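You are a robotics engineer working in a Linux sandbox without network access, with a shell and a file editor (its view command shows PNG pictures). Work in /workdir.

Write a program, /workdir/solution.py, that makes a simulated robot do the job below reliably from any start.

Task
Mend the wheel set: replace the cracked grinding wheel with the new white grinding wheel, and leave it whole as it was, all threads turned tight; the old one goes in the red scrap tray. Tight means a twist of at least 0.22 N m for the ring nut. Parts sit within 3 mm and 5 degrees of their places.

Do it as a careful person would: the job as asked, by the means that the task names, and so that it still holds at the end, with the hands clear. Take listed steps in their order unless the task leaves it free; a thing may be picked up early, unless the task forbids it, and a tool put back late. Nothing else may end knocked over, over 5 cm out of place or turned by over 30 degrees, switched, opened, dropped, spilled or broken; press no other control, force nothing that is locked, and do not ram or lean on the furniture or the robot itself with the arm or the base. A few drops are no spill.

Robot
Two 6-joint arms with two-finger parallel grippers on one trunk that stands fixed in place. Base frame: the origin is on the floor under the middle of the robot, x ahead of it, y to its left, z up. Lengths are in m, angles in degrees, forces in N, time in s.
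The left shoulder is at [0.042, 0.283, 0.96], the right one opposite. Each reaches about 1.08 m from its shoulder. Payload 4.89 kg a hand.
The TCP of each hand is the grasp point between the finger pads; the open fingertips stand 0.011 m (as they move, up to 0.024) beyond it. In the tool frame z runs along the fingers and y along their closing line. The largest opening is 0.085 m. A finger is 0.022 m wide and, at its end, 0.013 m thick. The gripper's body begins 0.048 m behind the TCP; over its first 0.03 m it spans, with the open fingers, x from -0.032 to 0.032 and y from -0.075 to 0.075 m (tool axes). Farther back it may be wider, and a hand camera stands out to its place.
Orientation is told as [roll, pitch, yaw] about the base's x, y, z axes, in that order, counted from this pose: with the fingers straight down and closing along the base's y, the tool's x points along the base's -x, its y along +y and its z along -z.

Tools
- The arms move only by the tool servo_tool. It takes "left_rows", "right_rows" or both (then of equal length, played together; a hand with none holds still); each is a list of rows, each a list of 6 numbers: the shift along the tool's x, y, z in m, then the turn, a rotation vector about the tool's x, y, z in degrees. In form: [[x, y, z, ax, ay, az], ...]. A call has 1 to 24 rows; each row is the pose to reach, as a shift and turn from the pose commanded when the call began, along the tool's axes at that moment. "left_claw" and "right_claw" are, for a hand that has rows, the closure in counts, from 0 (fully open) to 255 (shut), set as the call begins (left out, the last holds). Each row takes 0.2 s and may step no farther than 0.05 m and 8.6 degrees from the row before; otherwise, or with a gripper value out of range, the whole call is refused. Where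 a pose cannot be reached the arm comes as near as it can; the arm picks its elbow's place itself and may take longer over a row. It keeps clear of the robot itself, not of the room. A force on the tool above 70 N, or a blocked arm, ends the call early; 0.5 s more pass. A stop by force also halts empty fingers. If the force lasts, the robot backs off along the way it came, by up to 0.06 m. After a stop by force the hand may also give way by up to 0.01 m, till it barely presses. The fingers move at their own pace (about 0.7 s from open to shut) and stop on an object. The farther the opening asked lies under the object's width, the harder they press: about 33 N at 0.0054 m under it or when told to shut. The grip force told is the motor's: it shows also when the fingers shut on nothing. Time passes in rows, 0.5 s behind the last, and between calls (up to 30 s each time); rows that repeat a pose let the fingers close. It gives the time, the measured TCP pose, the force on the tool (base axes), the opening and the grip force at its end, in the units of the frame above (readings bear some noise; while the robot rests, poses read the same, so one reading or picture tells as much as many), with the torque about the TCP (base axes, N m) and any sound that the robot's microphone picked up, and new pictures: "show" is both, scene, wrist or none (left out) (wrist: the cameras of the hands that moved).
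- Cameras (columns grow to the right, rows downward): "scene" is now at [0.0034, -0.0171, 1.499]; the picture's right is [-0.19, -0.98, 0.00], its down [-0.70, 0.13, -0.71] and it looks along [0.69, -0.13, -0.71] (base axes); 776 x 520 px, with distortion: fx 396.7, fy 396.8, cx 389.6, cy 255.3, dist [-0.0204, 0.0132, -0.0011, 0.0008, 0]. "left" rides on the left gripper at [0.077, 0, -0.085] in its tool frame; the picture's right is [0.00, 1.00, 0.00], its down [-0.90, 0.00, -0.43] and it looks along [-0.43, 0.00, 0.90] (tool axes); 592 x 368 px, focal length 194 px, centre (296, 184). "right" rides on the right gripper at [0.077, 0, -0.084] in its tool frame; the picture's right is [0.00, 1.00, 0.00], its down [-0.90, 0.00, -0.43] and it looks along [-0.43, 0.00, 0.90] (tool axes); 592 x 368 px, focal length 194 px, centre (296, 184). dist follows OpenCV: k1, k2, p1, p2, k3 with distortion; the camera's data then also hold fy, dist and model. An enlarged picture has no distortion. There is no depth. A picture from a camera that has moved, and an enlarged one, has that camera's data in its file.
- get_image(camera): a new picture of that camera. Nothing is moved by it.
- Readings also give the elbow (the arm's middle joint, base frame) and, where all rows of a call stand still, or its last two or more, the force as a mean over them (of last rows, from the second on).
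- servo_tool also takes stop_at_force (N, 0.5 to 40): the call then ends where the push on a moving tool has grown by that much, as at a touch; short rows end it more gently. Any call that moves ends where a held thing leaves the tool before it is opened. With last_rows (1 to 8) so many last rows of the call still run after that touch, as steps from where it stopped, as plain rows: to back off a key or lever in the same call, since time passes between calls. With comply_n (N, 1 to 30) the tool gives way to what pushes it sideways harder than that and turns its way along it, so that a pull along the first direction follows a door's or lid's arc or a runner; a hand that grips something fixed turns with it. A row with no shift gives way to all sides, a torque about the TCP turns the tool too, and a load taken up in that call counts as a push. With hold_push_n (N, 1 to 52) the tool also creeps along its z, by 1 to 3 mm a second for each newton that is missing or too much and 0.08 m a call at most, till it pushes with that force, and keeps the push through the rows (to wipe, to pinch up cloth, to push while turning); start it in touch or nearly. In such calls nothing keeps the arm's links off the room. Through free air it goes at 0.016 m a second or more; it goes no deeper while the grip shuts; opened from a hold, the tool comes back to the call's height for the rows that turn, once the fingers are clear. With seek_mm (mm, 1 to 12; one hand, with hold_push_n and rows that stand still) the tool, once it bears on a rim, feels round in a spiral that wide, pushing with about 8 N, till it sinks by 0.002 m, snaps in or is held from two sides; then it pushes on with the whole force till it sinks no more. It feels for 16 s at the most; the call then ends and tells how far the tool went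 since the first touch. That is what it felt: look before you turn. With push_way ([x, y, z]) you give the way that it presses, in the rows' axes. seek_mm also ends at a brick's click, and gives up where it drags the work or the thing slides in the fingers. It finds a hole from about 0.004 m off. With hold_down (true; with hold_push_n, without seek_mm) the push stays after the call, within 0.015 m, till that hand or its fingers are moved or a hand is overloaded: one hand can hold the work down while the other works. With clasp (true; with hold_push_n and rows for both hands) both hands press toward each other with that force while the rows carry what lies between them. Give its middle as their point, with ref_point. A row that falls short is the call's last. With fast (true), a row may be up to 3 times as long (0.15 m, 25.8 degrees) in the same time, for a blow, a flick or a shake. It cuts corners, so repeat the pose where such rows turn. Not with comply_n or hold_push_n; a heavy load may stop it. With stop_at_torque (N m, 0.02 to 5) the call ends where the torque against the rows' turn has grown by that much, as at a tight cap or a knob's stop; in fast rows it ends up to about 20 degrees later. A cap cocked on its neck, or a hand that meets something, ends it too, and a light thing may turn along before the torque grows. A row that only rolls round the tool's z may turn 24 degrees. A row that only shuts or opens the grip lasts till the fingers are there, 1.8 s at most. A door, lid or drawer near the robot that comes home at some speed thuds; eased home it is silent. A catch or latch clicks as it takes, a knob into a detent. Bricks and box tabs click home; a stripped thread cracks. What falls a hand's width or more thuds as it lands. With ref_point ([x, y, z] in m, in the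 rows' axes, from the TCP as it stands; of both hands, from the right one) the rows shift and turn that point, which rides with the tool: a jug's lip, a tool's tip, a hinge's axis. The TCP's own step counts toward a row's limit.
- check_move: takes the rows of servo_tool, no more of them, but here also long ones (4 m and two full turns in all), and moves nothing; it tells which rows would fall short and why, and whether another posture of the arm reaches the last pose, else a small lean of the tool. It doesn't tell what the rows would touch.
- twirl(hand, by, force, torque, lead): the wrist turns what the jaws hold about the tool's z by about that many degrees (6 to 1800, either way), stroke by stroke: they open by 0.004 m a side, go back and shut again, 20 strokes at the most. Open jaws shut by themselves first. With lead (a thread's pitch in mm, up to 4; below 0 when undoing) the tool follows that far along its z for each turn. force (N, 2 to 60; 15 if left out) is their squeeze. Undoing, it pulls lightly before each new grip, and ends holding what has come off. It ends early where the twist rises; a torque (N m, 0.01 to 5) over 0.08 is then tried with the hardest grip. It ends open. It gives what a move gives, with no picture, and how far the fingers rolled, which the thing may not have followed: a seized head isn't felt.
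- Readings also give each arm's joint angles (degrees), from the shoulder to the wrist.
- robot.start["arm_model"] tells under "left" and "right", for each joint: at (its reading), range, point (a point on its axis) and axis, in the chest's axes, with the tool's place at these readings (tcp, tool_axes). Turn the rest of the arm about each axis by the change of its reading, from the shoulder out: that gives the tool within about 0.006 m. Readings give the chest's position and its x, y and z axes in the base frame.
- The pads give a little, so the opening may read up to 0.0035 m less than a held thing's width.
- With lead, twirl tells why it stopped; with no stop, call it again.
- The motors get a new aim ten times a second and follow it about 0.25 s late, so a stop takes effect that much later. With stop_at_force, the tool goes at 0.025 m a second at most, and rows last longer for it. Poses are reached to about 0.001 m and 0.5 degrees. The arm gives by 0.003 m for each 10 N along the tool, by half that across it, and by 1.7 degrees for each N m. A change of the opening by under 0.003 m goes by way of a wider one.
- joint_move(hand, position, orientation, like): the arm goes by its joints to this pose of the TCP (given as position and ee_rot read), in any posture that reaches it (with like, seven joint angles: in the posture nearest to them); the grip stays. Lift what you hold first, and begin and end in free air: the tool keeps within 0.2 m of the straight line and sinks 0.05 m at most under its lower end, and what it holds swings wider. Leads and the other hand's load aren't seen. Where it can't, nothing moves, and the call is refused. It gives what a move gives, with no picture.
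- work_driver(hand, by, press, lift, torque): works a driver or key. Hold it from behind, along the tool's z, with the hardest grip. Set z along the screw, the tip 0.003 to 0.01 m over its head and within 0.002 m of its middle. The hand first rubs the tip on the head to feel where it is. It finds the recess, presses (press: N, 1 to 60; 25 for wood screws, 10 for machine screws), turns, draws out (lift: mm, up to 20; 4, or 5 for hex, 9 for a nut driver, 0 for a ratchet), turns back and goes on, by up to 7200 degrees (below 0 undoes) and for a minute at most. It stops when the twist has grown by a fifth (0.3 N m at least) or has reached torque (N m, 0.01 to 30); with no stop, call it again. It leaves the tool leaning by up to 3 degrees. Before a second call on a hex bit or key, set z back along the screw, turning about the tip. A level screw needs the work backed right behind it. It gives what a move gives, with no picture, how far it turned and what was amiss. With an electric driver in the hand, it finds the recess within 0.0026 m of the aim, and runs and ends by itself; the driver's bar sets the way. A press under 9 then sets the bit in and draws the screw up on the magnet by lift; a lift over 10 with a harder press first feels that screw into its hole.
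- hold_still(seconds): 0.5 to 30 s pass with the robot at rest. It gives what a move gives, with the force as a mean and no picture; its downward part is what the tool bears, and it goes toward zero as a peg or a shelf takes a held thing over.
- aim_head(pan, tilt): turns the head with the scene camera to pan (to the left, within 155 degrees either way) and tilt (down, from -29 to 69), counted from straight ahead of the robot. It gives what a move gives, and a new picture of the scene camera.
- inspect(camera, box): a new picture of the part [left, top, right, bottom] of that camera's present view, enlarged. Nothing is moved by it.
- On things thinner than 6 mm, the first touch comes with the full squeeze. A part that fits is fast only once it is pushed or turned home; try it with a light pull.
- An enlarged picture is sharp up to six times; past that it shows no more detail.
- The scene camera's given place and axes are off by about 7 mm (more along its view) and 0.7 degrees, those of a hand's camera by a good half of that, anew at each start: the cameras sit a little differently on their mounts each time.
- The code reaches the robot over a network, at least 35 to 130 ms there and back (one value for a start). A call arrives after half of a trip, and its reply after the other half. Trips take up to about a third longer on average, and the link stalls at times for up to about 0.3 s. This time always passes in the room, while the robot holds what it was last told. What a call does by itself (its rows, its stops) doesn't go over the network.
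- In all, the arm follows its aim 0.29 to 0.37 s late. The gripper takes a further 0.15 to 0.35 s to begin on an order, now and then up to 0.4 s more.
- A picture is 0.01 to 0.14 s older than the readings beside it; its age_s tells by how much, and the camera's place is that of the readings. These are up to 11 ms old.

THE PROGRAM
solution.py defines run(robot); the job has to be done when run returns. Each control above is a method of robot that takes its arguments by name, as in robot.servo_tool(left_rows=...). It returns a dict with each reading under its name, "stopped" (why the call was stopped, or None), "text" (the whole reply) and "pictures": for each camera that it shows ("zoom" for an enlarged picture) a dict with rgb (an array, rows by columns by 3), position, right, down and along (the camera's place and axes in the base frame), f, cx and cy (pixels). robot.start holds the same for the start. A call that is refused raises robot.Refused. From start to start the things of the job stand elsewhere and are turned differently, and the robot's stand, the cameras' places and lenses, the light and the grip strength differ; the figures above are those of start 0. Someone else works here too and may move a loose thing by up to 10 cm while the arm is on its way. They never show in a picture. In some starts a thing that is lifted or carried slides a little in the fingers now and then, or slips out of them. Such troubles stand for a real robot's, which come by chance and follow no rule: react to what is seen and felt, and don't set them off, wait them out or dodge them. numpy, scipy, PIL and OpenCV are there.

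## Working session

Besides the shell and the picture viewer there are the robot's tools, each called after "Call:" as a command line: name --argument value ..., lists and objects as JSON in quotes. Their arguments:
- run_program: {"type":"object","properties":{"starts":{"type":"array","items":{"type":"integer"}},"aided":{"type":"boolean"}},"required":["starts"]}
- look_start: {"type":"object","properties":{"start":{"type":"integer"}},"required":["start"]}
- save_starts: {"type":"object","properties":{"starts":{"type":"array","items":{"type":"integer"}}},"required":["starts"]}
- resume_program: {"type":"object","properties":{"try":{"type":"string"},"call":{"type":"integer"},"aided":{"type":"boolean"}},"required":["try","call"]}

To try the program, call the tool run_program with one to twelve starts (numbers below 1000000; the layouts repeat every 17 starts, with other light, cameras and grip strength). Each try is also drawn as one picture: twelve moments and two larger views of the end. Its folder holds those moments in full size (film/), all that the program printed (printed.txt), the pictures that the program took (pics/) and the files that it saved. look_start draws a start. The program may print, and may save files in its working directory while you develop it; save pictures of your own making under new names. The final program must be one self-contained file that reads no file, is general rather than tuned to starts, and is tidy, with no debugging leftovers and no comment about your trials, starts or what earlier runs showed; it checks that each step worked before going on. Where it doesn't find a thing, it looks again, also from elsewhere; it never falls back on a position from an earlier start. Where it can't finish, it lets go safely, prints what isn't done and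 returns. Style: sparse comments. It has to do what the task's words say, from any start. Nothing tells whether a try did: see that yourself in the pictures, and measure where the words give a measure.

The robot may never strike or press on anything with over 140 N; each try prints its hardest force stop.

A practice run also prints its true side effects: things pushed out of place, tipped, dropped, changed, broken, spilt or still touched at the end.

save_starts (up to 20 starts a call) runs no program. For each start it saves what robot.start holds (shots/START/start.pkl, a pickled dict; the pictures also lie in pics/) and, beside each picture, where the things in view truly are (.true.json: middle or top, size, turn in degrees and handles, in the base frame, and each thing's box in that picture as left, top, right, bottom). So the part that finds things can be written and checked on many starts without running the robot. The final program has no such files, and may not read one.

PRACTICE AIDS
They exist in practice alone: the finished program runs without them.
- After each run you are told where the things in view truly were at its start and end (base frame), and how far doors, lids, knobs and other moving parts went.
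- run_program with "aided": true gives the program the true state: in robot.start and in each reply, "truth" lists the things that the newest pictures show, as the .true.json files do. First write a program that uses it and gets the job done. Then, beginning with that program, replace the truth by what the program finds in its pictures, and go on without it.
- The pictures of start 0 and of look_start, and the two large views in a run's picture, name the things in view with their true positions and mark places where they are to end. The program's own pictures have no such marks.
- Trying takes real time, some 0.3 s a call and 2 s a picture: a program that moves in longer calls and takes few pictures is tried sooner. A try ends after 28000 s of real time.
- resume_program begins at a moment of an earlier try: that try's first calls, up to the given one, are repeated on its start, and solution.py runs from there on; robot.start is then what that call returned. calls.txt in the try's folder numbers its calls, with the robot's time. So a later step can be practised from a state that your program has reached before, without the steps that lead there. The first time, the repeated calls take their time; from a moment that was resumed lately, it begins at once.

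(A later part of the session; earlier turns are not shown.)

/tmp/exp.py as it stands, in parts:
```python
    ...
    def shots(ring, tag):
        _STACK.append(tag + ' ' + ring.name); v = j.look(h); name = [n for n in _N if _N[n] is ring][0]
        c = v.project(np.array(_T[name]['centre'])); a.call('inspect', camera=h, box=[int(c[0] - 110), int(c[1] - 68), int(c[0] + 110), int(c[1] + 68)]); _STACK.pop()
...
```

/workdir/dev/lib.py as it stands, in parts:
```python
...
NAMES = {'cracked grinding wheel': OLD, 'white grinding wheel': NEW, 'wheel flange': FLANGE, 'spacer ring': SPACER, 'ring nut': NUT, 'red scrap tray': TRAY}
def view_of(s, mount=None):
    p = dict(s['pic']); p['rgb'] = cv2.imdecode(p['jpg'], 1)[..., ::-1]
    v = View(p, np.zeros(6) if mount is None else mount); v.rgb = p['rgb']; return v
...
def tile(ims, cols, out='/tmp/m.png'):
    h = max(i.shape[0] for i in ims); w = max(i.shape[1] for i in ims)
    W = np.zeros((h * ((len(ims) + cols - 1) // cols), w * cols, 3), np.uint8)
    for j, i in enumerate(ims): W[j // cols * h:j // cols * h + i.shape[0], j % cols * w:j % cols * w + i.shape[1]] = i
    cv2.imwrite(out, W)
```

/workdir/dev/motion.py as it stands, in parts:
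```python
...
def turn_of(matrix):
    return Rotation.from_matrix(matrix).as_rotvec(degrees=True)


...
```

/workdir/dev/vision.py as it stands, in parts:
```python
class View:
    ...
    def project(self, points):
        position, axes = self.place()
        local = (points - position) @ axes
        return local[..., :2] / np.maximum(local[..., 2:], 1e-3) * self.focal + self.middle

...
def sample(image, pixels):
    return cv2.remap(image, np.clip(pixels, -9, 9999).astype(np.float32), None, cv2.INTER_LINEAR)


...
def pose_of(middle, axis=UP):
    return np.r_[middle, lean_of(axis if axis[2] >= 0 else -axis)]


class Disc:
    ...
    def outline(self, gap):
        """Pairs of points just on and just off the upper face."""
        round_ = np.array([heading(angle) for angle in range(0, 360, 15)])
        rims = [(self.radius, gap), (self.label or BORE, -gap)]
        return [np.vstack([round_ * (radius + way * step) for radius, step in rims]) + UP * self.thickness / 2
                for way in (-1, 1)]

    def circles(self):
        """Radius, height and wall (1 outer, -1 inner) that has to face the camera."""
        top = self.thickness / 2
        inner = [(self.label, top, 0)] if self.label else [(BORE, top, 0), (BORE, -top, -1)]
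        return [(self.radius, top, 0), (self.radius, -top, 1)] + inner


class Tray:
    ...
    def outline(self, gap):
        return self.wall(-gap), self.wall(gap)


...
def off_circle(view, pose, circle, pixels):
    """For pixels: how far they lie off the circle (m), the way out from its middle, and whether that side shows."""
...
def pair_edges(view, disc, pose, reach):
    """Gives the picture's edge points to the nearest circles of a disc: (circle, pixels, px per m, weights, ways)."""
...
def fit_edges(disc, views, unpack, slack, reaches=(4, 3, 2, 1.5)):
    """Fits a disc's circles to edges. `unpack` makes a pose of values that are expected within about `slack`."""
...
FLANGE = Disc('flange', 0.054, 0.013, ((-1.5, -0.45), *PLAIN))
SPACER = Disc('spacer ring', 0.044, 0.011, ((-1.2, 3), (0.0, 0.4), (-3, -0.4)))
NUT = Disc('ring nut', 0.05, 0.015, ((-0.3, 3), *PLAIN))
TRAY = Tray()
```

Call:
run_program --starts '[4]' --aided true

```text
start 4: the program ran to its end; ended at 268 s after 143 calls; force stops 0; side effects: none; picture: runs/016_start4/film.png
truly, at the start (base frame, m): wheel hub middle [0.718, -0.02, 0.791], turned -90.0 degrees; white grinding wheel middle [0.718, -0.26, 0.767], turned -90.0 degrees; wheel flange middle [0.718, -0.02, 0.793], turned -90.0 degrees; spacer ring middle [0.718, -0.02, 0.805], turned -90.0 degrees; ring nut middle [0.718, -0.02, 0.819], turned -90.0 degrees; cracked grinding wheel middle [0.718, -0.02, 0.779], turned -90.0 degrees; wheel scrap top [0.718, 0.24, 0.724], turned -90.0 degrees; red scrap tray middle [0.718, 0.24, 0.735], turned -90.0 degrees
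truly, at the end (base frame, m): wheel hub middle [0.718, -0.02, 0.791], turned -87.0 degrees; white grinding wheel middle [0.718, -0.26, 0.767], turned -90.0 degrees; wheel flange middle [0.557, -0.389, 0.726], turned -87.0 degrees; spacer ring middle [0.559, -0.291, 0.725], turned -87.0 degrees; ring nut middle [0.558, -0.19, 0.727], turned 149.0 degrees; cracked grinding wheel middle [0.718, -0.02, 0.779], turned -87.0 degrees; wheel scrap top [0.718, 0.24, 0.724], turned -90.0 degrees; red scrap tray middle [0.718, 0.24, 0.735], turned -90.0 degrees
None [ 0.9468 -0.3     0.9494] ['stopped', 'text', 'time_s', 'left_position', 'left_ee_rot', 'left_contact_force', 'left_wrist_torque', 'left_grip_width', 'left_grasp_force', 'left_joint angles', 'left_elbow', 'right_position', 'right_ee_rot', 'right_contact_force', 'right_wrist_torque', 'right_grip_width', 'right_grasp_force', 'right_joint angles', 'right_elbow', 'right hand out of reach, approached as far as the arm can', "right joints allow a turn about the tool's z of", 'chest position', 'chest axes', 'head pan, tilt', 'truth', 'pictures']
time_s: 57.3
left_position: [0.5201, 0.401, 1.0294]
left_ee_rot: [0.0, 0.0, 0.0]
left_contact_force: [0.5, 0.3, 0.3]
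left_wrist_torque: [0.01, 0.0, 0.0]
left_grip_width: 0.0849
left_grasp_force: 0.2
left_joint angles: [-14.5, -4.7, 0.0, 111.3, 106.6, 90.0, -14.5]
left_elbow: [0.0267, 0.405, 1.3848]
right_position: [0.9468, -0.3, 0.9494]
right_ee_rot: [0.0, -0.3, -0.2]
right_contact_force: [-0.2, -0.5, -0.2]
right_wrist_torque: [0.01, 0.0, -0.03]
right_grip_width: 0.0852
right_grasp_force: 0.0
right_joint angles: [-0.9, 73.0, 0.0, 1.2, 74.5, 90.0, -0.7]
right_elbow: [0.4648, -0.4174, 1.0824]
right hand out of reach, approached as far as the arm can: row 14 (row 14: joint 3 at its end (1 is at the shoulder); short by 0.014 m and 0.0 degrees)
right joints allow a turn about the tool's z of: [170.0, -170.0]
chest position: [-0.0, -0.0002, 0.9599]
chest axes: [[1.0, 0.0, 0.0001], [0.0, 1.0, 0
[ 0.8468 -0.3     0.9494] [ 0.8486 -0.2999  0.9484]
{'stopped': None, 'text': 'right hand would fall short: row 1 (row 1: joint 3 at its end (1 is at the shoulder); short by 0.202 m and 0.0 degrees; no clear posture reaches the last pose from here)', 'right hand would fall short': 'row 1 (row 1: joint 3 at its end (1 is at the shoulder); short by 0.202 m and 0.0 degrees; no clear posture reaches the last pose from here)', 'pictures': {}}
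```

```bash
cd /workdir; cat > /tmp/t4.py <<'E'
exec(open('/workdir/dev/lib.py').read())
L=pickle.load(open('/workdir/runs/016_start4/log.pkl','rb'))
for p0,a0,c0,g,p1,a1 in L:
    row=c0[1].T@(g[0]-c0[0])
    print('len %.2f'%np.linalg.norm(row),'aimerr',((p1-g[0])*1e3).round(1),'roterr',turn_of(a1@g[1].T).round(1),'| step err aim-axes',((p1-p0-c0[1]@row)*1e3).round(1),'meas-axes',((p1-p0-a0@row)*1e3).round(1))
S=pickle.load(open('/workdir/runs/016_start4/shots.pkl','rb'))
print([(s['tag'],s['pic']['f']) for s in S][:4])
tile([cv2.resize(cv2.imdecode(s['pic']['jpg'],1)[:,96:496],(400,368)) for s in S[1::2]],3)
E
python3 /tmp/t4.py
```

```text
len 0.42 aimerr [ 1.1  1.  -0.4] roterr [0. 0. 0.] | step err aim-axes [0.9 1.7 0.4] meas-axes [ 0.9  1.5 -0.2]
len 0.23 aimerr [1.8 1.7 1. ] roterr [-0.1  0.   0.2] | step err aim-axes [0.7 0.7 1.4] meas-axes [0.7 0.7 1.4]
len 0.17 aimerr [-1.8 -1.6 -0.9] roterr [ 0.1 -0.2 -0.2] | step err aim-axes [-3.5 -3.3 -1.9] meas-axes [-4.  -3.5 -2.1]
len 0.32 aimerr [-0.3  2.3  1.6] roterr [-0.2  0.1 -0.2] | step err aim-axes [1.5 4.  2.5] meas-axes [0.2 3.6 2.2]
len 0.17 aimerr [-0.8  0.8 -1. ] roterr [ 0.  -0.2  0. ] | step err aim-axes [-0.5 -1.6 -2.6] meas-axes [ 0.1 -1.7 -3.3]
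len 0.19 aimerr [ 0.4 -0.7  0.2] roterr [ 0.1  0.  -0. ] | step err aim-axes [ 1.2 -1.4  1.2] meas-axes [ 1.3 -1.4  0.5]
len 0.19 aimerr [ 0.1  0.7 -0.5] roterr [0.  0.1 0. ] | step err aim-axes [-0.3  1.3 -0.7] meas-axes [-0.4  1.4 -1. ]
len 0.26 aimerr [-0.5 -0.4 -0.2] roterr [ 0.1  0.  -0.1] | step err aim-axes [-0.6 -1.1  0.3] meas-axes [-0.6 -1.1 -0.1]
len 0.16 aimerr [0.1 0.4 0.6] roterr [0.2 0.1 0.2] | step err aim-axes [0.5 0.8 0.9] meas-axes [0.6 1.  1.1]
len 0.20 aimerr [-0.9  0.9 -0. ] roterr [0.2 0.2 0. ] | step err aim-axes [-0.9  0.4 -0.7] meas-axes [-1.2  1.  -0.6]
len 0.22 aimerr [-0.2 -1.4 -1.3] roterr [ 0.3 -0.  -0.1] | step err aim-axes [ 0.7 -2.2 -1.2] meas-axes [ 0.7 -2.3 -1. ]
len 0.15 aimerr [-0.5 -0.6 -0.1] roterr [ 0.2 -0.2 -0. ] | step err aim-axes [-0.3  0.8  1.1] meas-axes [-0.   0.8  1.9]
len 0.24 aimerr [-1.1 -1.8 -0.8] roterr [0.2 0.  0.1] | step err aim-axes [-0.6 -1.2 -0.7] meas-axes [-0.6 -1.1 -0.5]
len 0.06 aimerr [-1.2 -0.2 -0.6] roterr [ 0.2 -0.1 -0. ] | step err aim-axes [-0.1  1.5  0.2] meas-axes [-0.1  1.3  0.3]
len 0.22 aimerr [ 0.4  0.6 -0.9] roterr [-0.1  0.1 -0.2] | step err aim-axes [ 1.6  0.8 -0.3] meas-axes [ 1.7  1.2 -0.7]
len 0.38 aimerr [-1.6 -0.8  1. ] roterr [0.  0.1 0. ] | step err aim-axes [-2.  -1.4  1.9] meas-axes [-0.8 -2.   1. ]
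[('held ring nut', 194.0), ('held ring nut', 522.0), ('', 194.0), ('top ring nut', 194.0)]
```

View /tmp/m.png

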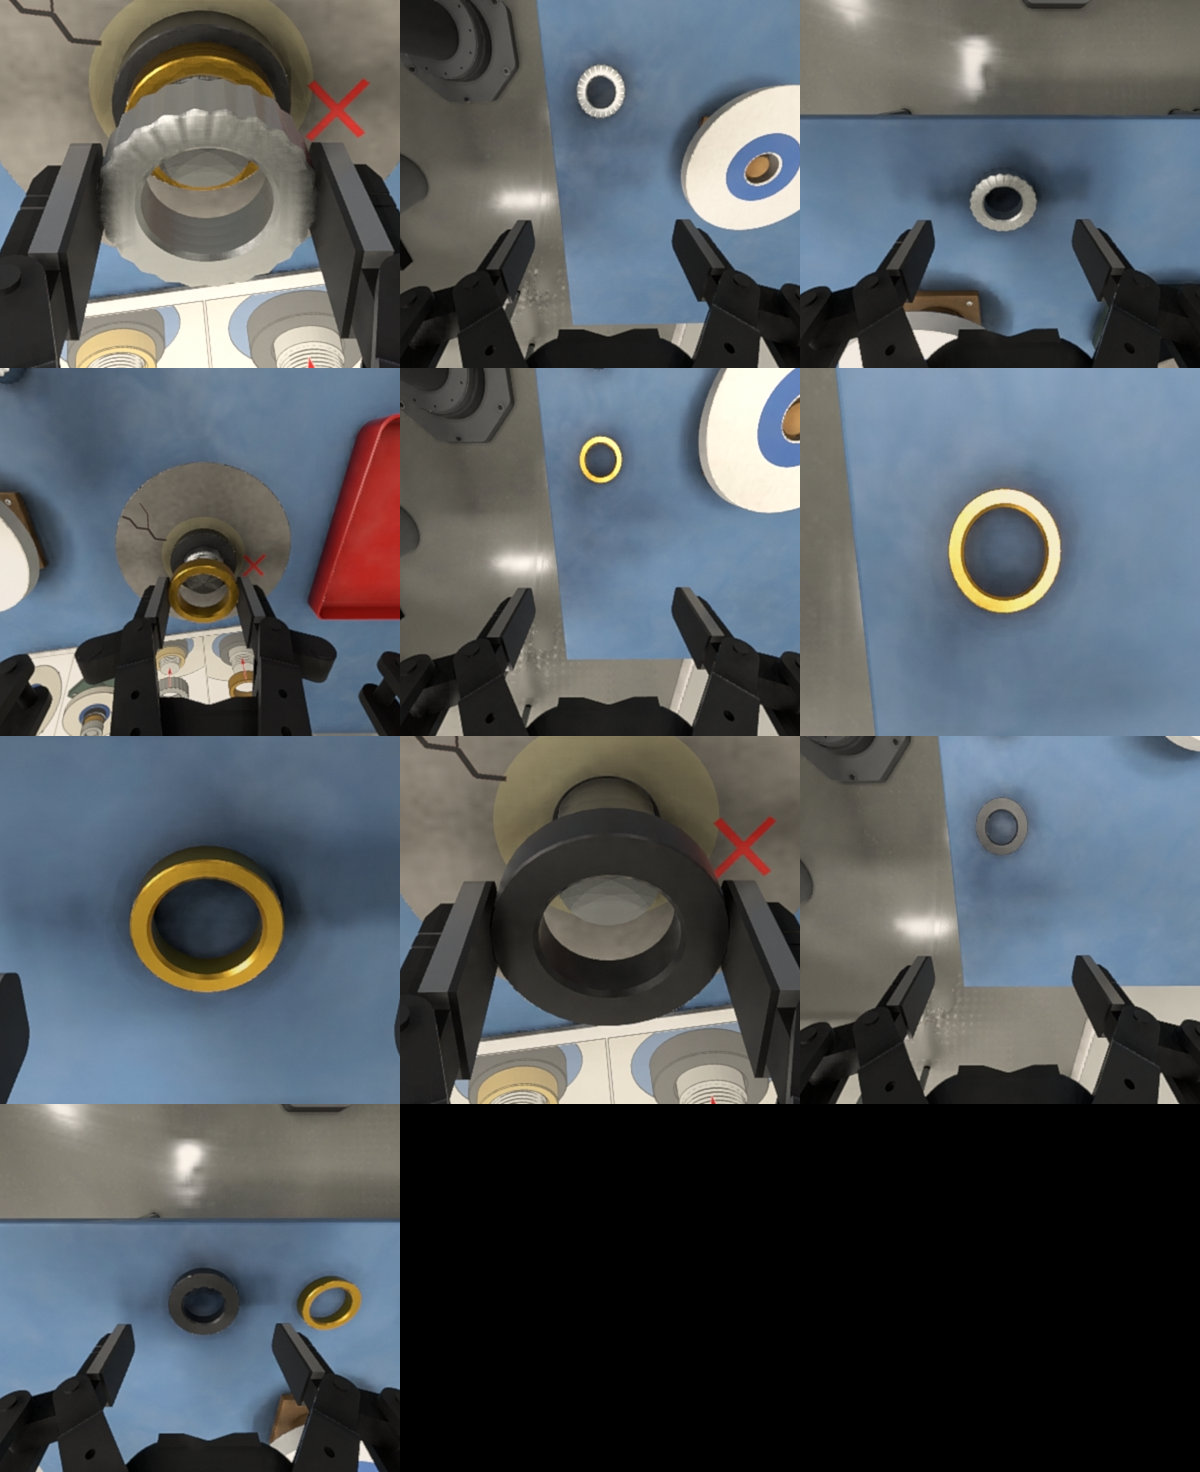

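```bash
cd /workdir; cat > dev/data.py <<'E'
exec(open('/workdir/dev/lib.py').read())
import glob
OLDM={13:dict(left=[-1.28,-2.66,-1.12,-.12,.01,-.04],right=[-3.06,1.74,-7.51,.13,-.01,.44]),3:dict(left=[-2.38,1.37,-8.55,.08,.27,-.05],right=[.11,1.15,3.75,-.4,.13,-.12]),6:dict(left=[-3.02,6.06,4.99,-.03,.27,.11],right=[1.54,.41,4.18,.4,-.08,-.46])}
BIAS={13:[.46,.59,0],3:[-.77,.82,0],6:[-.36,-.33,0]}
def ring_shots(runs):
    for f in runs:
        S=pickle.load(open(f'/workdir/runs/{f}/shots.pkl','rb')); st=int(f.split('start')[1])
        for i,s in enumerate(S):
            if s['cam']=='scene': continue
            for n,th in NAMES.items():
                if 'mount' in s:
                    if not s['tag'].endswith(th.name) or n not in s['seen']: continue
                    m=s['mount']; bias=np.r_[s['hub']-S[0]['truth']['wheel hub']['centre'][:2],0]
                else:
                    if not s['tag'].endswith(n): continue
                    m=np.array(OLDM[st][s['cam']])*[1e-3,1e-3,1e-3,1,1,1]; bias=np.array(BIAS[st])/1e3
                c=np.array(s['truth'][n]['centre'])+bias
                if th is not TRAY and s['truth'][n]['tilt']%180==0 and abs(c[2]-0.72-th.thickness/2)<0.001: c[2]=0.72+th.thickness/2
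                yield f,i,s,th,view_of(s,m),c,s['truth'][n]['tilt']
E
cat > /tmp/t5.py <<'E'
exec(open('/workdir/dev/data.py').read())
D=[d for d in ring_shots(['013_start13','013_start3','013_start6','015_start13','015_start3']) if d[6]%180==0 and d[3] in (NUT,SPACER,FLANGE)]
for th in (NUT,SPACER,FLANGE):
    mine=[d for d in D if d[3] is th and not any(k in d[2]['tag'] for k in ('on hub','seated'))]
    circ=[list(c) for c in th.circles()]; th.circles=lambda circ=circ:[tuple(c) for c in circ]
    for it in range(4):
        rows=[[] for _ in circ]
        for f,i,s,_,v,c,t in mine:
            pose=pose_of(c); pose=fit_edges(th,[v],lambda x:pose_of(c+x),[.0001]*3,reaches=(2,))
            for k,(ci,px,sc,w,ways) in enumerate(pair_edges(v,th,pose,1.8)):
                o=off_circle(v,pose,ci,px)[0]; dh=(off_circle(v,pose,(ci[0],ci[1]+1e-4,ci[2]),px)[0]-o)/1e-4
                rows[k].append(np.c_[-np.ones(len(o)),dh,-o]*(sc*w)[:,None])
        for k in range(len(circ)):
            A=np.vstack(rows[k]); x=np.linalg.lstsq(A[:,:2],A[:,2],rcond=None)[0]; circ[k][0]+=x[0]; circ[k][1]+=x[1]
    print(th.name,len(mine),[(round(c[0]*1e3,2),round(c[1]*1e3,2),len(np.vstack(r))) for c,r in zip(circ,rows)])
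    for f,i,s,_,v,c,t in mine:
        pts=th.outline(0.003)[0]+c; px=v.project(pts)[None]
        if 'find' in s['tag'] or 'over hub' in s['tag'] or 'thread' in s['tag']:
            ray=c-v.position; print('   ',f[4:],i,s['tag'].split('/')[-1][:8],'ang %2.0f'%np.degrees(np.arccos(-ray[2]/np.linalg.norm(ray))),*[np.percentile(sample(ch,px),[20,80]).round(2) for ch in (v.light,v.red,v.blue)])
E
python3 /tmp/t5.py
```

```text
ring nut 18 [(np.float64(24.47), np.float64(8.07), 3696), (np.float64(24.67), np.float64(-6.19), 1147), (np.float64(15.04), np.float64(7.12), 2373), (np.float64(14.98), np.float64(-5.4), 593)]
    start13 52 over hub ang 37 [-0.29  0.12] [0.   0.01] [-0.03  0.  ]
    start3 44 over hub ang 38 [-0.29  0.17] [-0.01  0.  ] [-0.02  0.  ]
    start3 44 find rin ang  1 [0.36 0.47] [-0.02 -0.01] [0.04 0.07]
    start3 45 find rin ang 21 [0.3  0.39] [-0.01 -0.  ] [0.02 0.03]
    start3 47 thread_o ang 38 [-0.29  0.18] [-0.01  0.  ] [-0.02 -0.  ]
spacer ring 26 [(np.float64(21.82), np.float64(5.8), 4668), (np.float64(21.7), np.float64(-4.66), 1267), (np.float64(16.21), np.float64(4.91), 3102), (np.float64(16.23), np.float64(-3.49), 1121)]
    start13 44 over hub ang 18 [-0.18 -0.03] [0.2  0.23] [-0.84 -0.59]
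    start13 48 over hub ang 36 [-0.68 -0.37] [0.28 0.29] [-1.2  -1.08]
    start6 40 over hub ang 36 [-0.7  -0.39] [0.27 0.29] [-1.21 -1.11]
    start13 47 find spa ang  0 [0.49 0.57] [0.02 0.03] [-0.49 -0.11]
    start13 48 find spa ang 18 [0.25 0.37] [0.03 0.07] [-0.53 -0.39]
    start13 49 find spa ang 18 [0.04 0.19] [0.16 0.2 ] [-0.67 -0.55]
    start13 51 thread_o ang 37 [-0.68 -0.32] [0.27 0.28] [-1.17 -1.04]
    start3 40 find spa ang  0 [0.21 0.46] [-0.01  0.16] [-0.76 -0.31]
    start3 41 find spa ang 21 [0.08 0.16] [0.17 0.2 ] [-0.8  -0.74]
    start3 43 thread_o ang 38 [-0.62 -0.2 ] [0.26 0.28] [-1.19 -1.05]
flange 32 [(np.float64(26.88), np.float64(6.74), 6094), (np.float64(26.91), np.float64(-5.02), 2325), (np.float64(16.42), np.float64(5.89), 3784), (np.float64(15.79), np.float64(-3.89), 1802)]
    start13 36 over hub ang 22 [-0.65 -0.53] [-0.01  0.01] [0.03 0.06]
    start13 40 over hub ang 37 [-1.2  -0.89] [0.   0.02] [-0.01  0.02]
    start6 36 over hub ang 38 [-1.22 -0.9 ] [0.01 0.03] [-0.03  0.02]
    start13 35 find fla ang  0 [-0.17  0.04] [-0.    0.01] [0.01 0.03]
    start13 36 find fla ang 16 [-0.32 -0.16] [-0.01  0.  ] [0.02 0.04]
    start13 37 find fla ang 32 [-0.31 -0.16] [-0.03  0.  ] [0.02 0.05]
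    start13 40 find fla ang  1 [-0.18  0.02] [-0.01  0.01] [0.02 0.03]
    start13 41 find fla ang 16 [-0.32 -0.16] [-0.01  0.  ] [0.03 0.04]
    start13 42 find fla ang 43 [-0.41 -0.28] [-0.09 -0.01] [0.02 0.12]
    start13 43 find fla ang 31 [-0.64 -0.55] [-0.06 -0.01] [0.02 0.1 ]
    start13 44 find fla ang 17 [-0.43 -0.27] [-0.02  0.  ] [0.03 0.06]
    start13 46 thread_o ang 38 [-1.17 -0.88] [-0.    0.02] [-0.    0.03]
    start3 35 find fla ang  1 [-0.36 -0.19] [0.   0.01] [0.03 0.04]
    start3 36 find fla ang 31 [-0.59 -0.53] [-0.01  0.01] [0.03 0.06]
    start3 37 find fla ang 22 [-0.66 -0.58] [0.   0.01] [0.03 0.04]
    start3 39 thread_o ang 38 [-1.2  -0.88] [0.   0.02] [-0.01  0.01]
```

```bash
cd /workdir && cat dev/build.sh && cat dev/motion.py && cat dev/harness.py
```

```text
#!/bin/bash
cd /workdir; cat dev/motion.py dev/vision.py dev/job.py "$@" > solution.py; python3 -m py_compile solution.py && wc -l solution.py
from functools import partial

import numpy as np
import cv2
from scipy.optimize import least_squares
from scipy.spatial.transform import Rotation

UP = np.array([0.0, 0.0, 1.0])
HANDS = ('left', 'right')
TOOL_DOWN = np.diag([-1.0, 1.0, -1.0])


def turn(vector):
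    return Rotation.from_rotvec(vector, degrees=True).as_matrix()


def turn_of(matrix):
    return Rotation.from_matrix(matrix).as_rotvec(degrees=True)


def down(yaw=0.0):
    return turn(UP * yaw) @ TOOL_DOWN


def lean_of(axis):
    """The shortest turn that takes the upright to this axis."""
    side = np.cross(UP, axis)
    return side / max(np.linalg.norm(side), 1e-9) * np.degrees(np.arctan2(np.linalg.norm(side), axis[2]))


def yaw_of(axes):
    level = turn(-lean_of(-axes[:, 2])) @ axes
    return float(np.degrees(np.arctan2(-level[0, 1], level[1, 1])))


def between(start, end, shares):
    """Tool poses on the way from one to another. The yaw never passes through 180, where the wrist ends."""
    first, last = (np.r_[position, lean_of(-axes[:, 2]), yaw_of(axes)] for position, axes in (start, end))
    return [(mix[:3], turn(mix[3:6]) @ down(mix[6])) for mix in (first + (last - first) * s for s in shares)]


def rows_for(start, end, step):
    swing = np.linalg.norm(lean_of(-end[1][:, 2]) - lean_of(-start[1][:, 2])) + abs(yaw_of(end[1]) - yaw_of(start[1]))
    return max(1, int(np.ceil(max(np.linalg.norm(end[0] - start[0]) / step, swing / 7) - 1e-6)))


def heading(degrees):
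    return np.array([np.cos(np.radians(degrees)), np.sin(np.radians(degrees)), 0.0])


def at(xy, z):
    return np.array([xy[0], xy[1], z], float)


def tip_reach(opening):
    """How far the fingertips stand beyond the TCP."""
    return np.sqrt(0.05705 ** 2 - (opening / 2 - 0.005) ** 2) - 0.032


def counts(opening):
    return int(np.clip(round(255 * (1 - opening / 0.085)), 0, 255))


class Arms:
    """Moves in base-frame poses (position, axes) and keeps track of what was commanded."""

    def __init__(self, robot):
        self.robot = robot
        self.last = robot.start
        self.aim = {hand: self.pose(hand) for hand in HANDS}

    def call(self, name, **args):
        reply = getattr(self.robot, name)(**args)
        if 'left_position' in reply:
            self.last = reply
        return reply

    def pose(self, hand):
        axes = Rotation.from_euler('xyz', self.last[hand + '_ee_rot'], degrees=True).as_matrix()
        return np.array(self.last[hand + '_position'], float), axes @ TOOL_DOWN

    def force(self, hand):
        return np.array(self.last.get(hand + '_mean force', self.last[hand + '_contact_force']), float)

    def opening(self, hand):
        return self.last[hand + '_grip_width']

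    def play(self, paths, claws=None, **options):
        """Runs lists of poses, one for each hand. Returns why it stopped early, or None."""
        for first in range(0, len(next(iter(paths.values()))), 24):
            parts = {hand: path[first:first + 24] for hand, path in paths.items()}
            args = {hand + '_claw': claw for hand, claw in (claws or {}).items() if claw is not None}
            for hand, part in parts.items():
                origin, axes = self.aim[hand]
                args[hand + '_rows'] = [np.r_[axes.T @ (p - origin), turn_of(axes.T @ a)].tolist() for p, a in part]
            stopped = self.call('servo_tool', **args, **options)['stopped']
            for hand, part in parts.items():
                self.aim[hand] = self._aim_after_stop(hand, part, stopped) if stopped else part[-1]
            if stopped:
                return stopped
        return None

    def _aim_after_stop(self, hand, path, stopped):
        position, axes = self.pose(hand)
        origin = self.aim[hand][0]
        way = path[-1][0] - origin
        if "row's line" in stopped and np.linalg.norm(way) > 1e-4:
            position = origin + way * ((position - origin) @ way) / (way @ way)
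            if np.linalg.norm(turn_of(self.aim[hand][1].T @ path[-1][1])) < 0.5:
                axes = path[-1][1]
        return position, axes

    def move(self, goals, claws=None, step=0.04, rest=0, **options):
        """Straight moves of one or both hands, then `rest` rows of standing still."""
        rows = max(rows_for(self.aim[hand], goal, step) for hand, goal in goals.items())
        shares = [k / rows for k in range(1, rows + 1)] + [1.0] * rest
        return self.play({hand: between(self.aim[hand], goal, shares) for hand, goal in goals.items()}, claws, **options)

    def go(self, hand, position, axes=None, claw=None, **options):
        axes = self.aim[hand][1] if axes is None else axes
        return self.move({hand: (np.array(position, float), axes)}, {hand: claw}, **options)

    def settle(self, goals, claws=None, within=0.0006, **options):
        """Goes to poses in free air and takes out what the servo leaves over."""
        stopped = self.move(goals, claws, rest=2, **options)
        for _ in range(3):
            now = {hand: self.pose(hand) for hand in goals}
            off = [hand for hand, (p, a) in goals.items()
                   if np.linalg.norm(now[hand][0] - p) > within or np.linalg.norm(turn_of(now[hand][1].T @ a)) > 0.3]
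            if stopped or not off:
                break
            self.aim.update({hand: now[hand] for hand in off})
            stopped = self.move({hand: goals[hand] for hand in off}, rest=2)
        return stopped

    def roll(self, hand, by, sink=0.0, step_turn=20.0, rest=0, **options):
        """Turns about the tool's z (clockwise seen from above when it points down)."""
        rows = max(1, int(np.ceil(abs(by) / step_turn)))
        shares = [k / rows for k in range(1, rows + 1)] + [1.0] * rest
        position, axes = self.aim[hand]
        stopped = self.call('servo_tool', **{hand + '_rows': [[0, 0, sink * s, 0, 0, by * s] for s in shares]},
                            **options)['stopped']
        self.aim[hand] = self.pose(hand) if stopped else (position + axes[:, 2] * sink, axes @ turn(UP * by))
        return stopped

    def claw(self, hand, claw):
        return self.play({hand: [self.aim[hand]]}, {hand: claw})


# ---- practice harness (not part of the final program) ----
import pickle, sys, traceback
np.set_printoptions(precision=4, suppress=True, linewidth=220)
_N = {'cracked grinding wheel': OLD, 'white grinding wheel': NEW, 'wheel flange': FLANGE, 'spacer ring': SPACER, 'ring nut': NUT, 'red scrap tray': TRAY}
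_LOG = open('trace.txt', 'w'); _T = {}; _SHOTS = []; _D = [0]; _J = []; _C = [0]; _STACK = []
def _p(*a): print('  ' * _D[0] + ' '.join(str(x) for x in a), file=_LOG, flush=True)
def _f(x):
    if isinstance(x, (Disc, Tray)): return x.name
    if isinstance(x, np.ndarray) and x.size <= 6: return str(x.round(4).tolist()) if x.size != 6 else '%s t%.1f' % (x[:3].round(4).tolist(), tilt_of(x))
    if isinstance(x, (float, np.floating)): return '%.4f' % x
    if isinstance(x, (tuple, list)): return '(' + ', '.join(_f(y) for y in x) + ')'
    if isinstance(x, (str, int, bool, np.bool_, type(None))): return str(x)
    return '.'
def _upd(o):
    for t in o.get('truth', []):
        if 'centre' not in t: continue
        old = _T.get(t['name'])
        if old is not None and (np.linalg.norm(np.array(old['centre']) - t['centre']) > 0.0018 or abs(old['tilt'] - t['tilt']) > 1): _p('   TRUTH', t['name'], t['centre'], t['yaw'], t['tilt'])
        _T[t['name']] = t
def _err(th, pose):
    for n, x in _N.items():
        if x is th and n in _T and pose is not None: return 'err %s tilt %d' % (((pose[:3] - _T[n]['centre']) * 1000).round(1).tolist(), _T[n]['tilt'])
    return ''
_call = Arms.call
def _call2(self, name, **args):
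    o = _call(self, name, **args); _C[0] += 1; _upd(o)
    for cam, p in (o.get('pictures') or {}).items():
        p = dict(p); p['jpg'] = cv2.imencode('.png', p.pop('rgb')[..., ::-1])[1]; cam = args.get('camera', cam)
        _SHOTS.append(dict(tag='/'.join(_STACK), cam=cam, pic=p, truth={k: dict(v) for k, v in _T.items()}, seen=[t['name'] for t in o.get('truth', [])], pose={h: self.pose(h) for h in HANDS}, opening={h: self.opening(h) for h in HANDS}, mount=_J[0].mounts[cam].copy(), top=_J[0].top, hub=_J[0].hub))
        _p('   pic', len(_SHOTS) - 1, cam)
    snd = [l for l in o.get('text', '').split('\n') if 'sound' in l or 'hear' in l]
    if o.get('stopped') or snd or _VERBOSE & set(s.split()[0] for s in _STACK[-1:]) and 'left_position' in o:
        hs = [h for h in HANDS if h + '_rows' in args] or [_J[0].hand]
        _p('   c%d t%.0f' % (_C[0], o.get('time_s', 0)), *['%s %s y%.0f F%s Tz%.2f w%.4f' % (h[0], self.pose(h)[0].tolist(), yaw_of(self.pose(h)[1]), self.force(h).round(0).tolist(), o[h + '_wrist_torque'][2], self.opening(h)) for h in hs], (o.get('stopped') or '')[8:75], *snd)
    return o
Arms.call = _call2
_VERBOSE = {'carry', 'put_down', 'clasp', 'align', 'thread_on', 'mount_wheel', 'tighten', 'screw_on', 'pick'}
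def _wrap(cls, name):
    fn = getattr(cls, name)
    def w(self, *a, **k):
        head = name + ' ' + ' '.join(_f(x) for x in a)
        _p(head); _D[0] += 1; _STACK.append(name + ' ' + ' '.join(x.name for x in a if isinstance(x, Disc)))
        try: r = fn(self, *a, **k)
        finally: _D[0] -= 1; _STACK.pop()
        extra = _err(a[0], self.poses.get(a[0])) + ' ' + _f(self.poses.get(a[0])) if name in ('find', 'align') else _err(TRAY, r) if name == 'find_tray' else ''
        if r is not None: _p('  =>', name, _f(r), extra)
        if name == 'survey': _p('  hub', self.hub, 'top', self.top, 'hand', self.hand, _err(OLD, self.poses[OLD]), {c: (m * [1e3, 1e3, 1e3, 1, 1, 1]).round(1).tolist() for c, m in self.mounts.items()})
        return r
    setattr(cls, name, w)
for _n in 'survey find find_tray feel free_spot sight_wheel calibrate'.split(): _wrap(Bench, _n)
for _n in 'pick plan_grip carry put_down nut_is_free take_off clasp align scrap_wheel press_home mount_wheel thread_on mount_ring screw_on tighten'.split(): _wrap(Job, _n)
def _wrapf(name):
    fn = globals()[name]
    def w(th, *a, **k):
        r = fn(th, *a, **k); pose = r[0] if isinstance(r, tuple) else r if name != 'support' else None
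        _p('   ' + name, th.name, _f(r), _err(th, pose)); return r
    globals()[name] = w
for _n in ('search', 'fit_edges', 'support'): _wrapf(_n)
def run(robot):
    _upd(robot.start); j = Job(robot); _J.append(j)
    try: j.mend(); _HOOK(j) if '_HOOK' in globals() else None
    except Exception: traceback.print_exc(); _p(traceback.format_exc())
    finally: pickle.dump(_SHOTS, open('shots.pkl', 'wb')); print('calls', _C[0], 'pics', len(_SHOTS), 'time', j.arms.last['time_s'])
```

```bash
cd /workdir && cat dev/vision.py
```

```text
class View:
    """A picture with its colours balanced on the blue bench. `mount` corrects the camera's given place."""

    def __init__(self, picture, mount):
        self.mount = mount
        self.position = np.array(picture['position'], float)
        self.axes = Rotation.from_matrix(np.c_[picture['right'], picture['down'], picture['along']]).as_matrix()
        self.focal = np.array([picture['f'], picture.get('fy', picture['f'])], float)
        self.middle = np.array([picture['cx'], picture['cy']], float)
        rgb = np.ascontiguousarray(picture['rgb'])
        if 'dist' in picture:
            lens = np.r_[np.c_[np.diag(self.focal), self.middle], [[0, 0, 1]]]
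            rgb = cv2.undistort(rgb, lens, np.array(picture['dist'], float))
        rgb = cv2.GaussianBlur(rgb.astype(np.float32), (0, 0), 0.7) + 4
        r, g, b = cv2.split(rgb)
        bench = (b > 1.35 * r) & (b > 1.16 * g) & (g > 40)
        if bench.sum() > 500:
            rgb *= (BENCH_COLOUR / np.median(rgb[bench], axis=0)).astype(np.float32)
        else:
            rgb /= 110
        r, g, b = cv2.split(rgb)
        self.light, self.red, self.blue = np.log((r + g + b) / 3), np.log(r / g), np.log(b / g)
        self.colour = cv2.merge([(r + g + b) / 3, r - g, b - g])
        self._edges = None

    def place(self):
        return self.position + self.axes @ self.mount[:3], self.axes @ turn(self.mount[3:])

    def project(self, points):
        position, axes = self.place()
        local = (points - position) @ axes
        return local[..., :2] / np.maximum(local[..., 2:], 1e-3) * self.focal + self.middle

    def rays(self, pixels):
        return np.c_[(pixels - self.middle) / self.focal, np.ones(len(pixels))] @ self.place()[1].T

    def looks_like(self, look):
        like = np.ones_like(self.light)
        for channel, (low, high), soft in zip((self.light, self.red, self.blue), look, (0.2, 0.08, 0.08)):
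            like *= np.clip(1 + np.minimum(channel - low, high - channel) / soft, 0, 1)
        return like

    def edges(self):
        """Edge points to a fraction of a pixel, with their normals and weights."""
        if self._edges is None:
            dx, dy = (cv2.Sobel(self.colour, cv2.CV_32F, *way, scale=0.125) for way in ((1, 0), (0, 1)))
            xx, yy, xy = (dx * dx).sum(2), (dy * dy).sum(2), (dx * dy).sum(2)
            size = np.sqrt((xx + yy + np.hypot(xx - yy, 2 * xy)) / 2)
            angle = np.arctan2(2 * xy, xx - yy) / 2
            normals = cv2.merge([np.cos(angle), np.sin(angle)])
            grid = np.dstack(np.meshgrid(np.arange(size.shape[1]), np.arange(size.shape[0]))).astype(np.float32)
            before, after = (sample(size, grid + way * normals) for way in (-1, 1))
            peak = (size > before) & (size >= after) & (size > 0.03)
            peak[:2] = peak[-2:] = peak[:, :2] = peak[:, -2:] = False
            shift = (after - before)[peak] / (2 * size - before - after)[peak] / 2
            self._edges = grid[peak] + normals[peak] * shift[:, None], normals[peak], np.minimum(size[peak] / 0.1, 1)
        return self._edges


def sample(image, pixels):
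    return cv2.remap(image, np.clip(pixels, -9, 9999).astype(np.float32), None, cv2.INTER_LINEAR)


def axis_of(pose):
    """A pose is the middle of a thing and its turn as a rotation vector in degrees."""
    return turn(pose[3:])[:, 2]


def tilt_of(pose):
    return float(np.degrees(np.arccos(min(1.0, abs(axis_of(pose)[2])))))


def pose_of(middle, axis=UP):
    return np.r_[middle, lean_of(axis if axis[2] >= 0 else -axis)]


class Disc:
    """A wheel or ring: its measures and the ranges of (lightness, red, blue) that its face shows."""

    def __init__(self, name, width, thickness, look, label=None):
        self.name, self.radius, self.thickness, self.look, self.label = name, width / 2, thickness, look, label

    def outline(self, gap):
        """Pairs of points just on and just off the upper face."""
        round_ = np.array([heading(angle) for angle in range(0, 360, 15)])
        rims = [(self.radius, gap), (self.label or BORE, -gap)]
        return [np.vstack([round_ * (radius + way * step) for radius, step in rims]) + UP * self.thickness / 2
                for way in (-1, 1)]

    def circles(self):
        """Radius, height and wall (1 outer, -1 inner) that has to face the camera."""
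        top = self.thickness / 2
        inner = [(self.label, top, 0)] if self.label else [(BORE, top, 0), (BORE, -top, -1)]
        return [(self.radius, top, 0), (self.radius, -top, 1)] + inner


class Tray:
    name, look, half, thickness = 'scrap tray', ((-3, 1), (0.6, 4), (-1, 1)), np.array([0.11, 0.115]), 0.03
    radius = 0.16

    def wall(self, gap=0.0):
        along = np.linspace(-0.85, 0.85, 9)
        square = [(a, side) for a in along for side in (-1, 1)] + [(side, a) for a in along for side in (-1, 1)]
        return np.c_[np.array(square) * (self.half + gap), np.full(len(square), self.thickness / 2)]

    def outline(self, gap):
        return self.wall(-gap), self.wall(gap)


def match(thing, views, likes, poses, gap):
    """For each pose, the share of the outline that has the thing's colour inside and another one outside."""
    turns = turn(poses[:, 3:]).transpose(0, 2, 1)
    inside, outside = (points @ turns + poses[:, None, :3] for points in thing.outline(gap))
    score = 0
    for view, like in zip(views, likes):
        on, off = view.project(inside), view.project(outside)
        contrast = np.linalg.norm(sample(view.colour, on) - sample(view.colour, off), axis=2)
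        score = score + (sample(like, on) * contrast / (contrast + 0.12)).mean(1)
    return score / len(views)


def climb(thing, views, poses, spread, low, high):
    """Hill-climbs from the best of the given poses, within bounds. Returns the best pose and its score."""
    likes = [view.looks_like(thing.look) for view in views]
    gap = 0.002 + 0.02 * thing.radius
    poses = poses[np.argsort(-match(thing, views, likes, poses, gap))[:200]]
    for scale in np.geomspace(1, 0.08, 24):
        steps = RANDOM.normal(size=(len(poses), 12, 7)) * scale
        steps[:, 0] = 0
        trials = poses[:, None] + steps[..., :6] * spread
        trials[..., :3] += (poses[:, None, :3] - views[0].position) * steps[..., 6:] * 0.04
        trials = np.clip(trials, low, high)
        scores = match(thing, views, likes, trials.reshape(-1, 6), gap * max(0.6, scale)).reshape(len(poses), -1)
        order = np.argsort(-scores.max(1))[:max(10, int(len(poses) * 0.88))]
        poses = trials[order, scores.argmax(1)[order]]
    return poses[0], float(scores.max())


def search(thing, view, low, high, lean=0.0):
    """Looks for a thing whose middle is within a box and which leans by up to `lean` degrees."""
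    rows, columns = np.nonzero(view.looks_like(thing.look) > 0.6)
    if not len(rows):
        return None, 0.0
    picks = RANDOM.integers(len(rows), size=150000)
    rays = view.rays(np.c_[columns[picks], rows[picks]])
    origin = view.place()[0]
    heights = low[2] + (high[2] - low[2]) * RANDOM.random(len(picks)) ** 2 + thing.thickness / 2
    points = origin + rays * ((heights - origin[2]) / np.minimum(rays[:, 2], -1e-3))[:, None]
    ways = RANDOM.uniform(0, 2 * np.pi, len(picks))
    leans = lean * np.maximum(RANDOM.uniform(-1, 1, len(picks)), 0) ** 1.5
    spin = 45.0 * isinstance(thing, Tray)
    spins = np.c_[np.cos(ways) * leans, np.sin(ways) * leans, RANDOM.uniform(-spin, spin, len(picks))]
    face = thing.outline(0.003)[0]
    middles = points - Rotation.from_rotvec(spins, degrees=True).apply(face[RANDOM.integers(len(face), size=len(picks))])
    within = np.all((middles >= low - [0, 0, 0.002]) & (middles <= high + [0, 0, 0.002]), axis=1)
    if not within.any():
        return None, 0.0
    spread = np.r_[[0.002 + 0.05 * thing.radius] * 2, 0, min(lean, 8), min(lean, 8), spin / 10]
    return climb(thing, [view], np.c_[middles, spins][within][:30000], spread,
                 np.r_[low, -lean, -lean, -spin], np.r_[high, lean, lean, spin])


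def off_circle(view, pose, circle, pixels):
    """For pixels: how far they lie off the circle (m), the way out from its middle, and whether that side shows."""
    radius, height, wall = circle
    origin, axis, rays = view.place()[0], axis_of(pose), view.rays(pixels)
    if (origin - pose[:3]) @ axis < 0:
        axis = -axis
    middle = pose[:3] + axis * height
    out = origin + rays * ((middle - origin) @ axis / (rays @ axis))[:, None] - middle
    distance = np.linalg.norm(out, axis=1)
    return distance - radius, out / distance[:, None], wall * (out * rays).sum(1) <= 0


def pair_edges(view, disc, pose, reach):
    """Gives the picture's edge points to the nearest circles of a disc: (circle, pixels, px per m, weights, ways)."""
    pixels, normals, weights = view.edges()
    near = np.abs(off_circle(view, pose, (0, 0, 0), pixels)[0]) < disc.radius + 0.04
    pixels, normals, weights = pixels[near], normals[near], weights[near]
    found = []
    for circle in disc.circles():
        off, ways, shows = off_circle(view, pose, circle, pixels)
        slope = np.stack([off_circle(view, pose, circle, pixels + step)[0] - off for step in np.eye(2) * 0.1], 1) * 10
        scale = 1 / np.linalg.norm(slope, axis=1)
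        along = np.abs((slope * normals).sum(1)) * scale > 0.9
        found.append((np.where(shows & along, np.abs(off) * scale, np.inf), scale, ways))
    nearest = np.argmin([gaps for gaps, _, _ in found], axis=0)
    pairs = []
    for index, (circle, (gaps, scale, ways)) in enumerate(zip(disc.circles(), found)):
        mine = (nearest == index) & (gaps < reach)
        pairs.append((circle, pixels[mine], scale[mine], weights[mine], ways[mine]))
    return pairs


def fit_edges(disc, views, unpack, slack, reaches=(4, 3, 2, 1.5)):
    """Fits a disc's circles to edges. `unpack` makes a pose of values that are expected within about `slack`."""
    slack = np.array(slack, float)
    values = np.zeros(len(slack))
    for reach in reaches:
        pairs = [(view, pair) for view in views for pair in pair_edges(view, disc, unpack(values * slack), reach)]

        def errors(trial):
            pose = unpack(trial * slack)
            gaps = [(off_circle(view, pose, circle, pixels)[0] * scale, weights)
                    for view, (circle, pixels, scale, weights, _) in pairs]
            return np.concatenate([trial] + [gap * weights / (1 + (3 * gap / reach) ** 2) ** 0.25 for gap, weights in gaps])

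        values = least_squares(errors, values, diff_step=None, x_scale=1.0, max_nfev=10).x
    return unpack(values * slack)


def support(disc, views, pose):
    """The share of the disc's upper circles along which the pictures show an edge."""
    shares = []
    for view in views:
        across = turn(pose[3:])[:, :2]
        sectors = {(circle[0], int(np.degrees(np.arctan2(*(way @ across))) // 10))
                   for circle, _, _, _, ways in pair_edges(view, disc, pose, 1.2) for way in ways}
        shares.append(len(sectors) / 72)
    return float(np.mean(shares))


def refine(disc, views, pose, lean=10.0):
    pose = fit_edges(disc, views, lambda values: pose + np.r_[values, 0], [0.01, 0.01, 0.01, lean, lean])
    return pose_of(pose[:3], axis_of(pose))


RANDOM = np.random.default_rng(0)
BENCH_COLOUR = np.array([0.79, 1.0, 1.29])
BORE = 0.0155
PLAIN = (-0.1, 0.1), (-0.12, 0.1)
OLD = Disc('cracked wheel', 0.15, 0.015, ((-0.3, 0.35), (-0.1, 0.15), (-0.35, 0.1)), label=0.036)
NEW = Disc('white wheel', 0.15, 0.015, ((0.4, 3), *PLAIN), label=0.036)
FLANGE = Disc('flange', 0.054, 0.013, ((-1.5, -0.45), *PLAIN))
SPACER = Disc('spacer ring', 0.044, 0.011, ((-1.2, 3), (0.0, 0.4), (-3, -0.4)))
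NUT = Disc('ring nut', 0.05, 0.015, ((-0.3, 3), *PLAIN))
TRAY = Tray()
```

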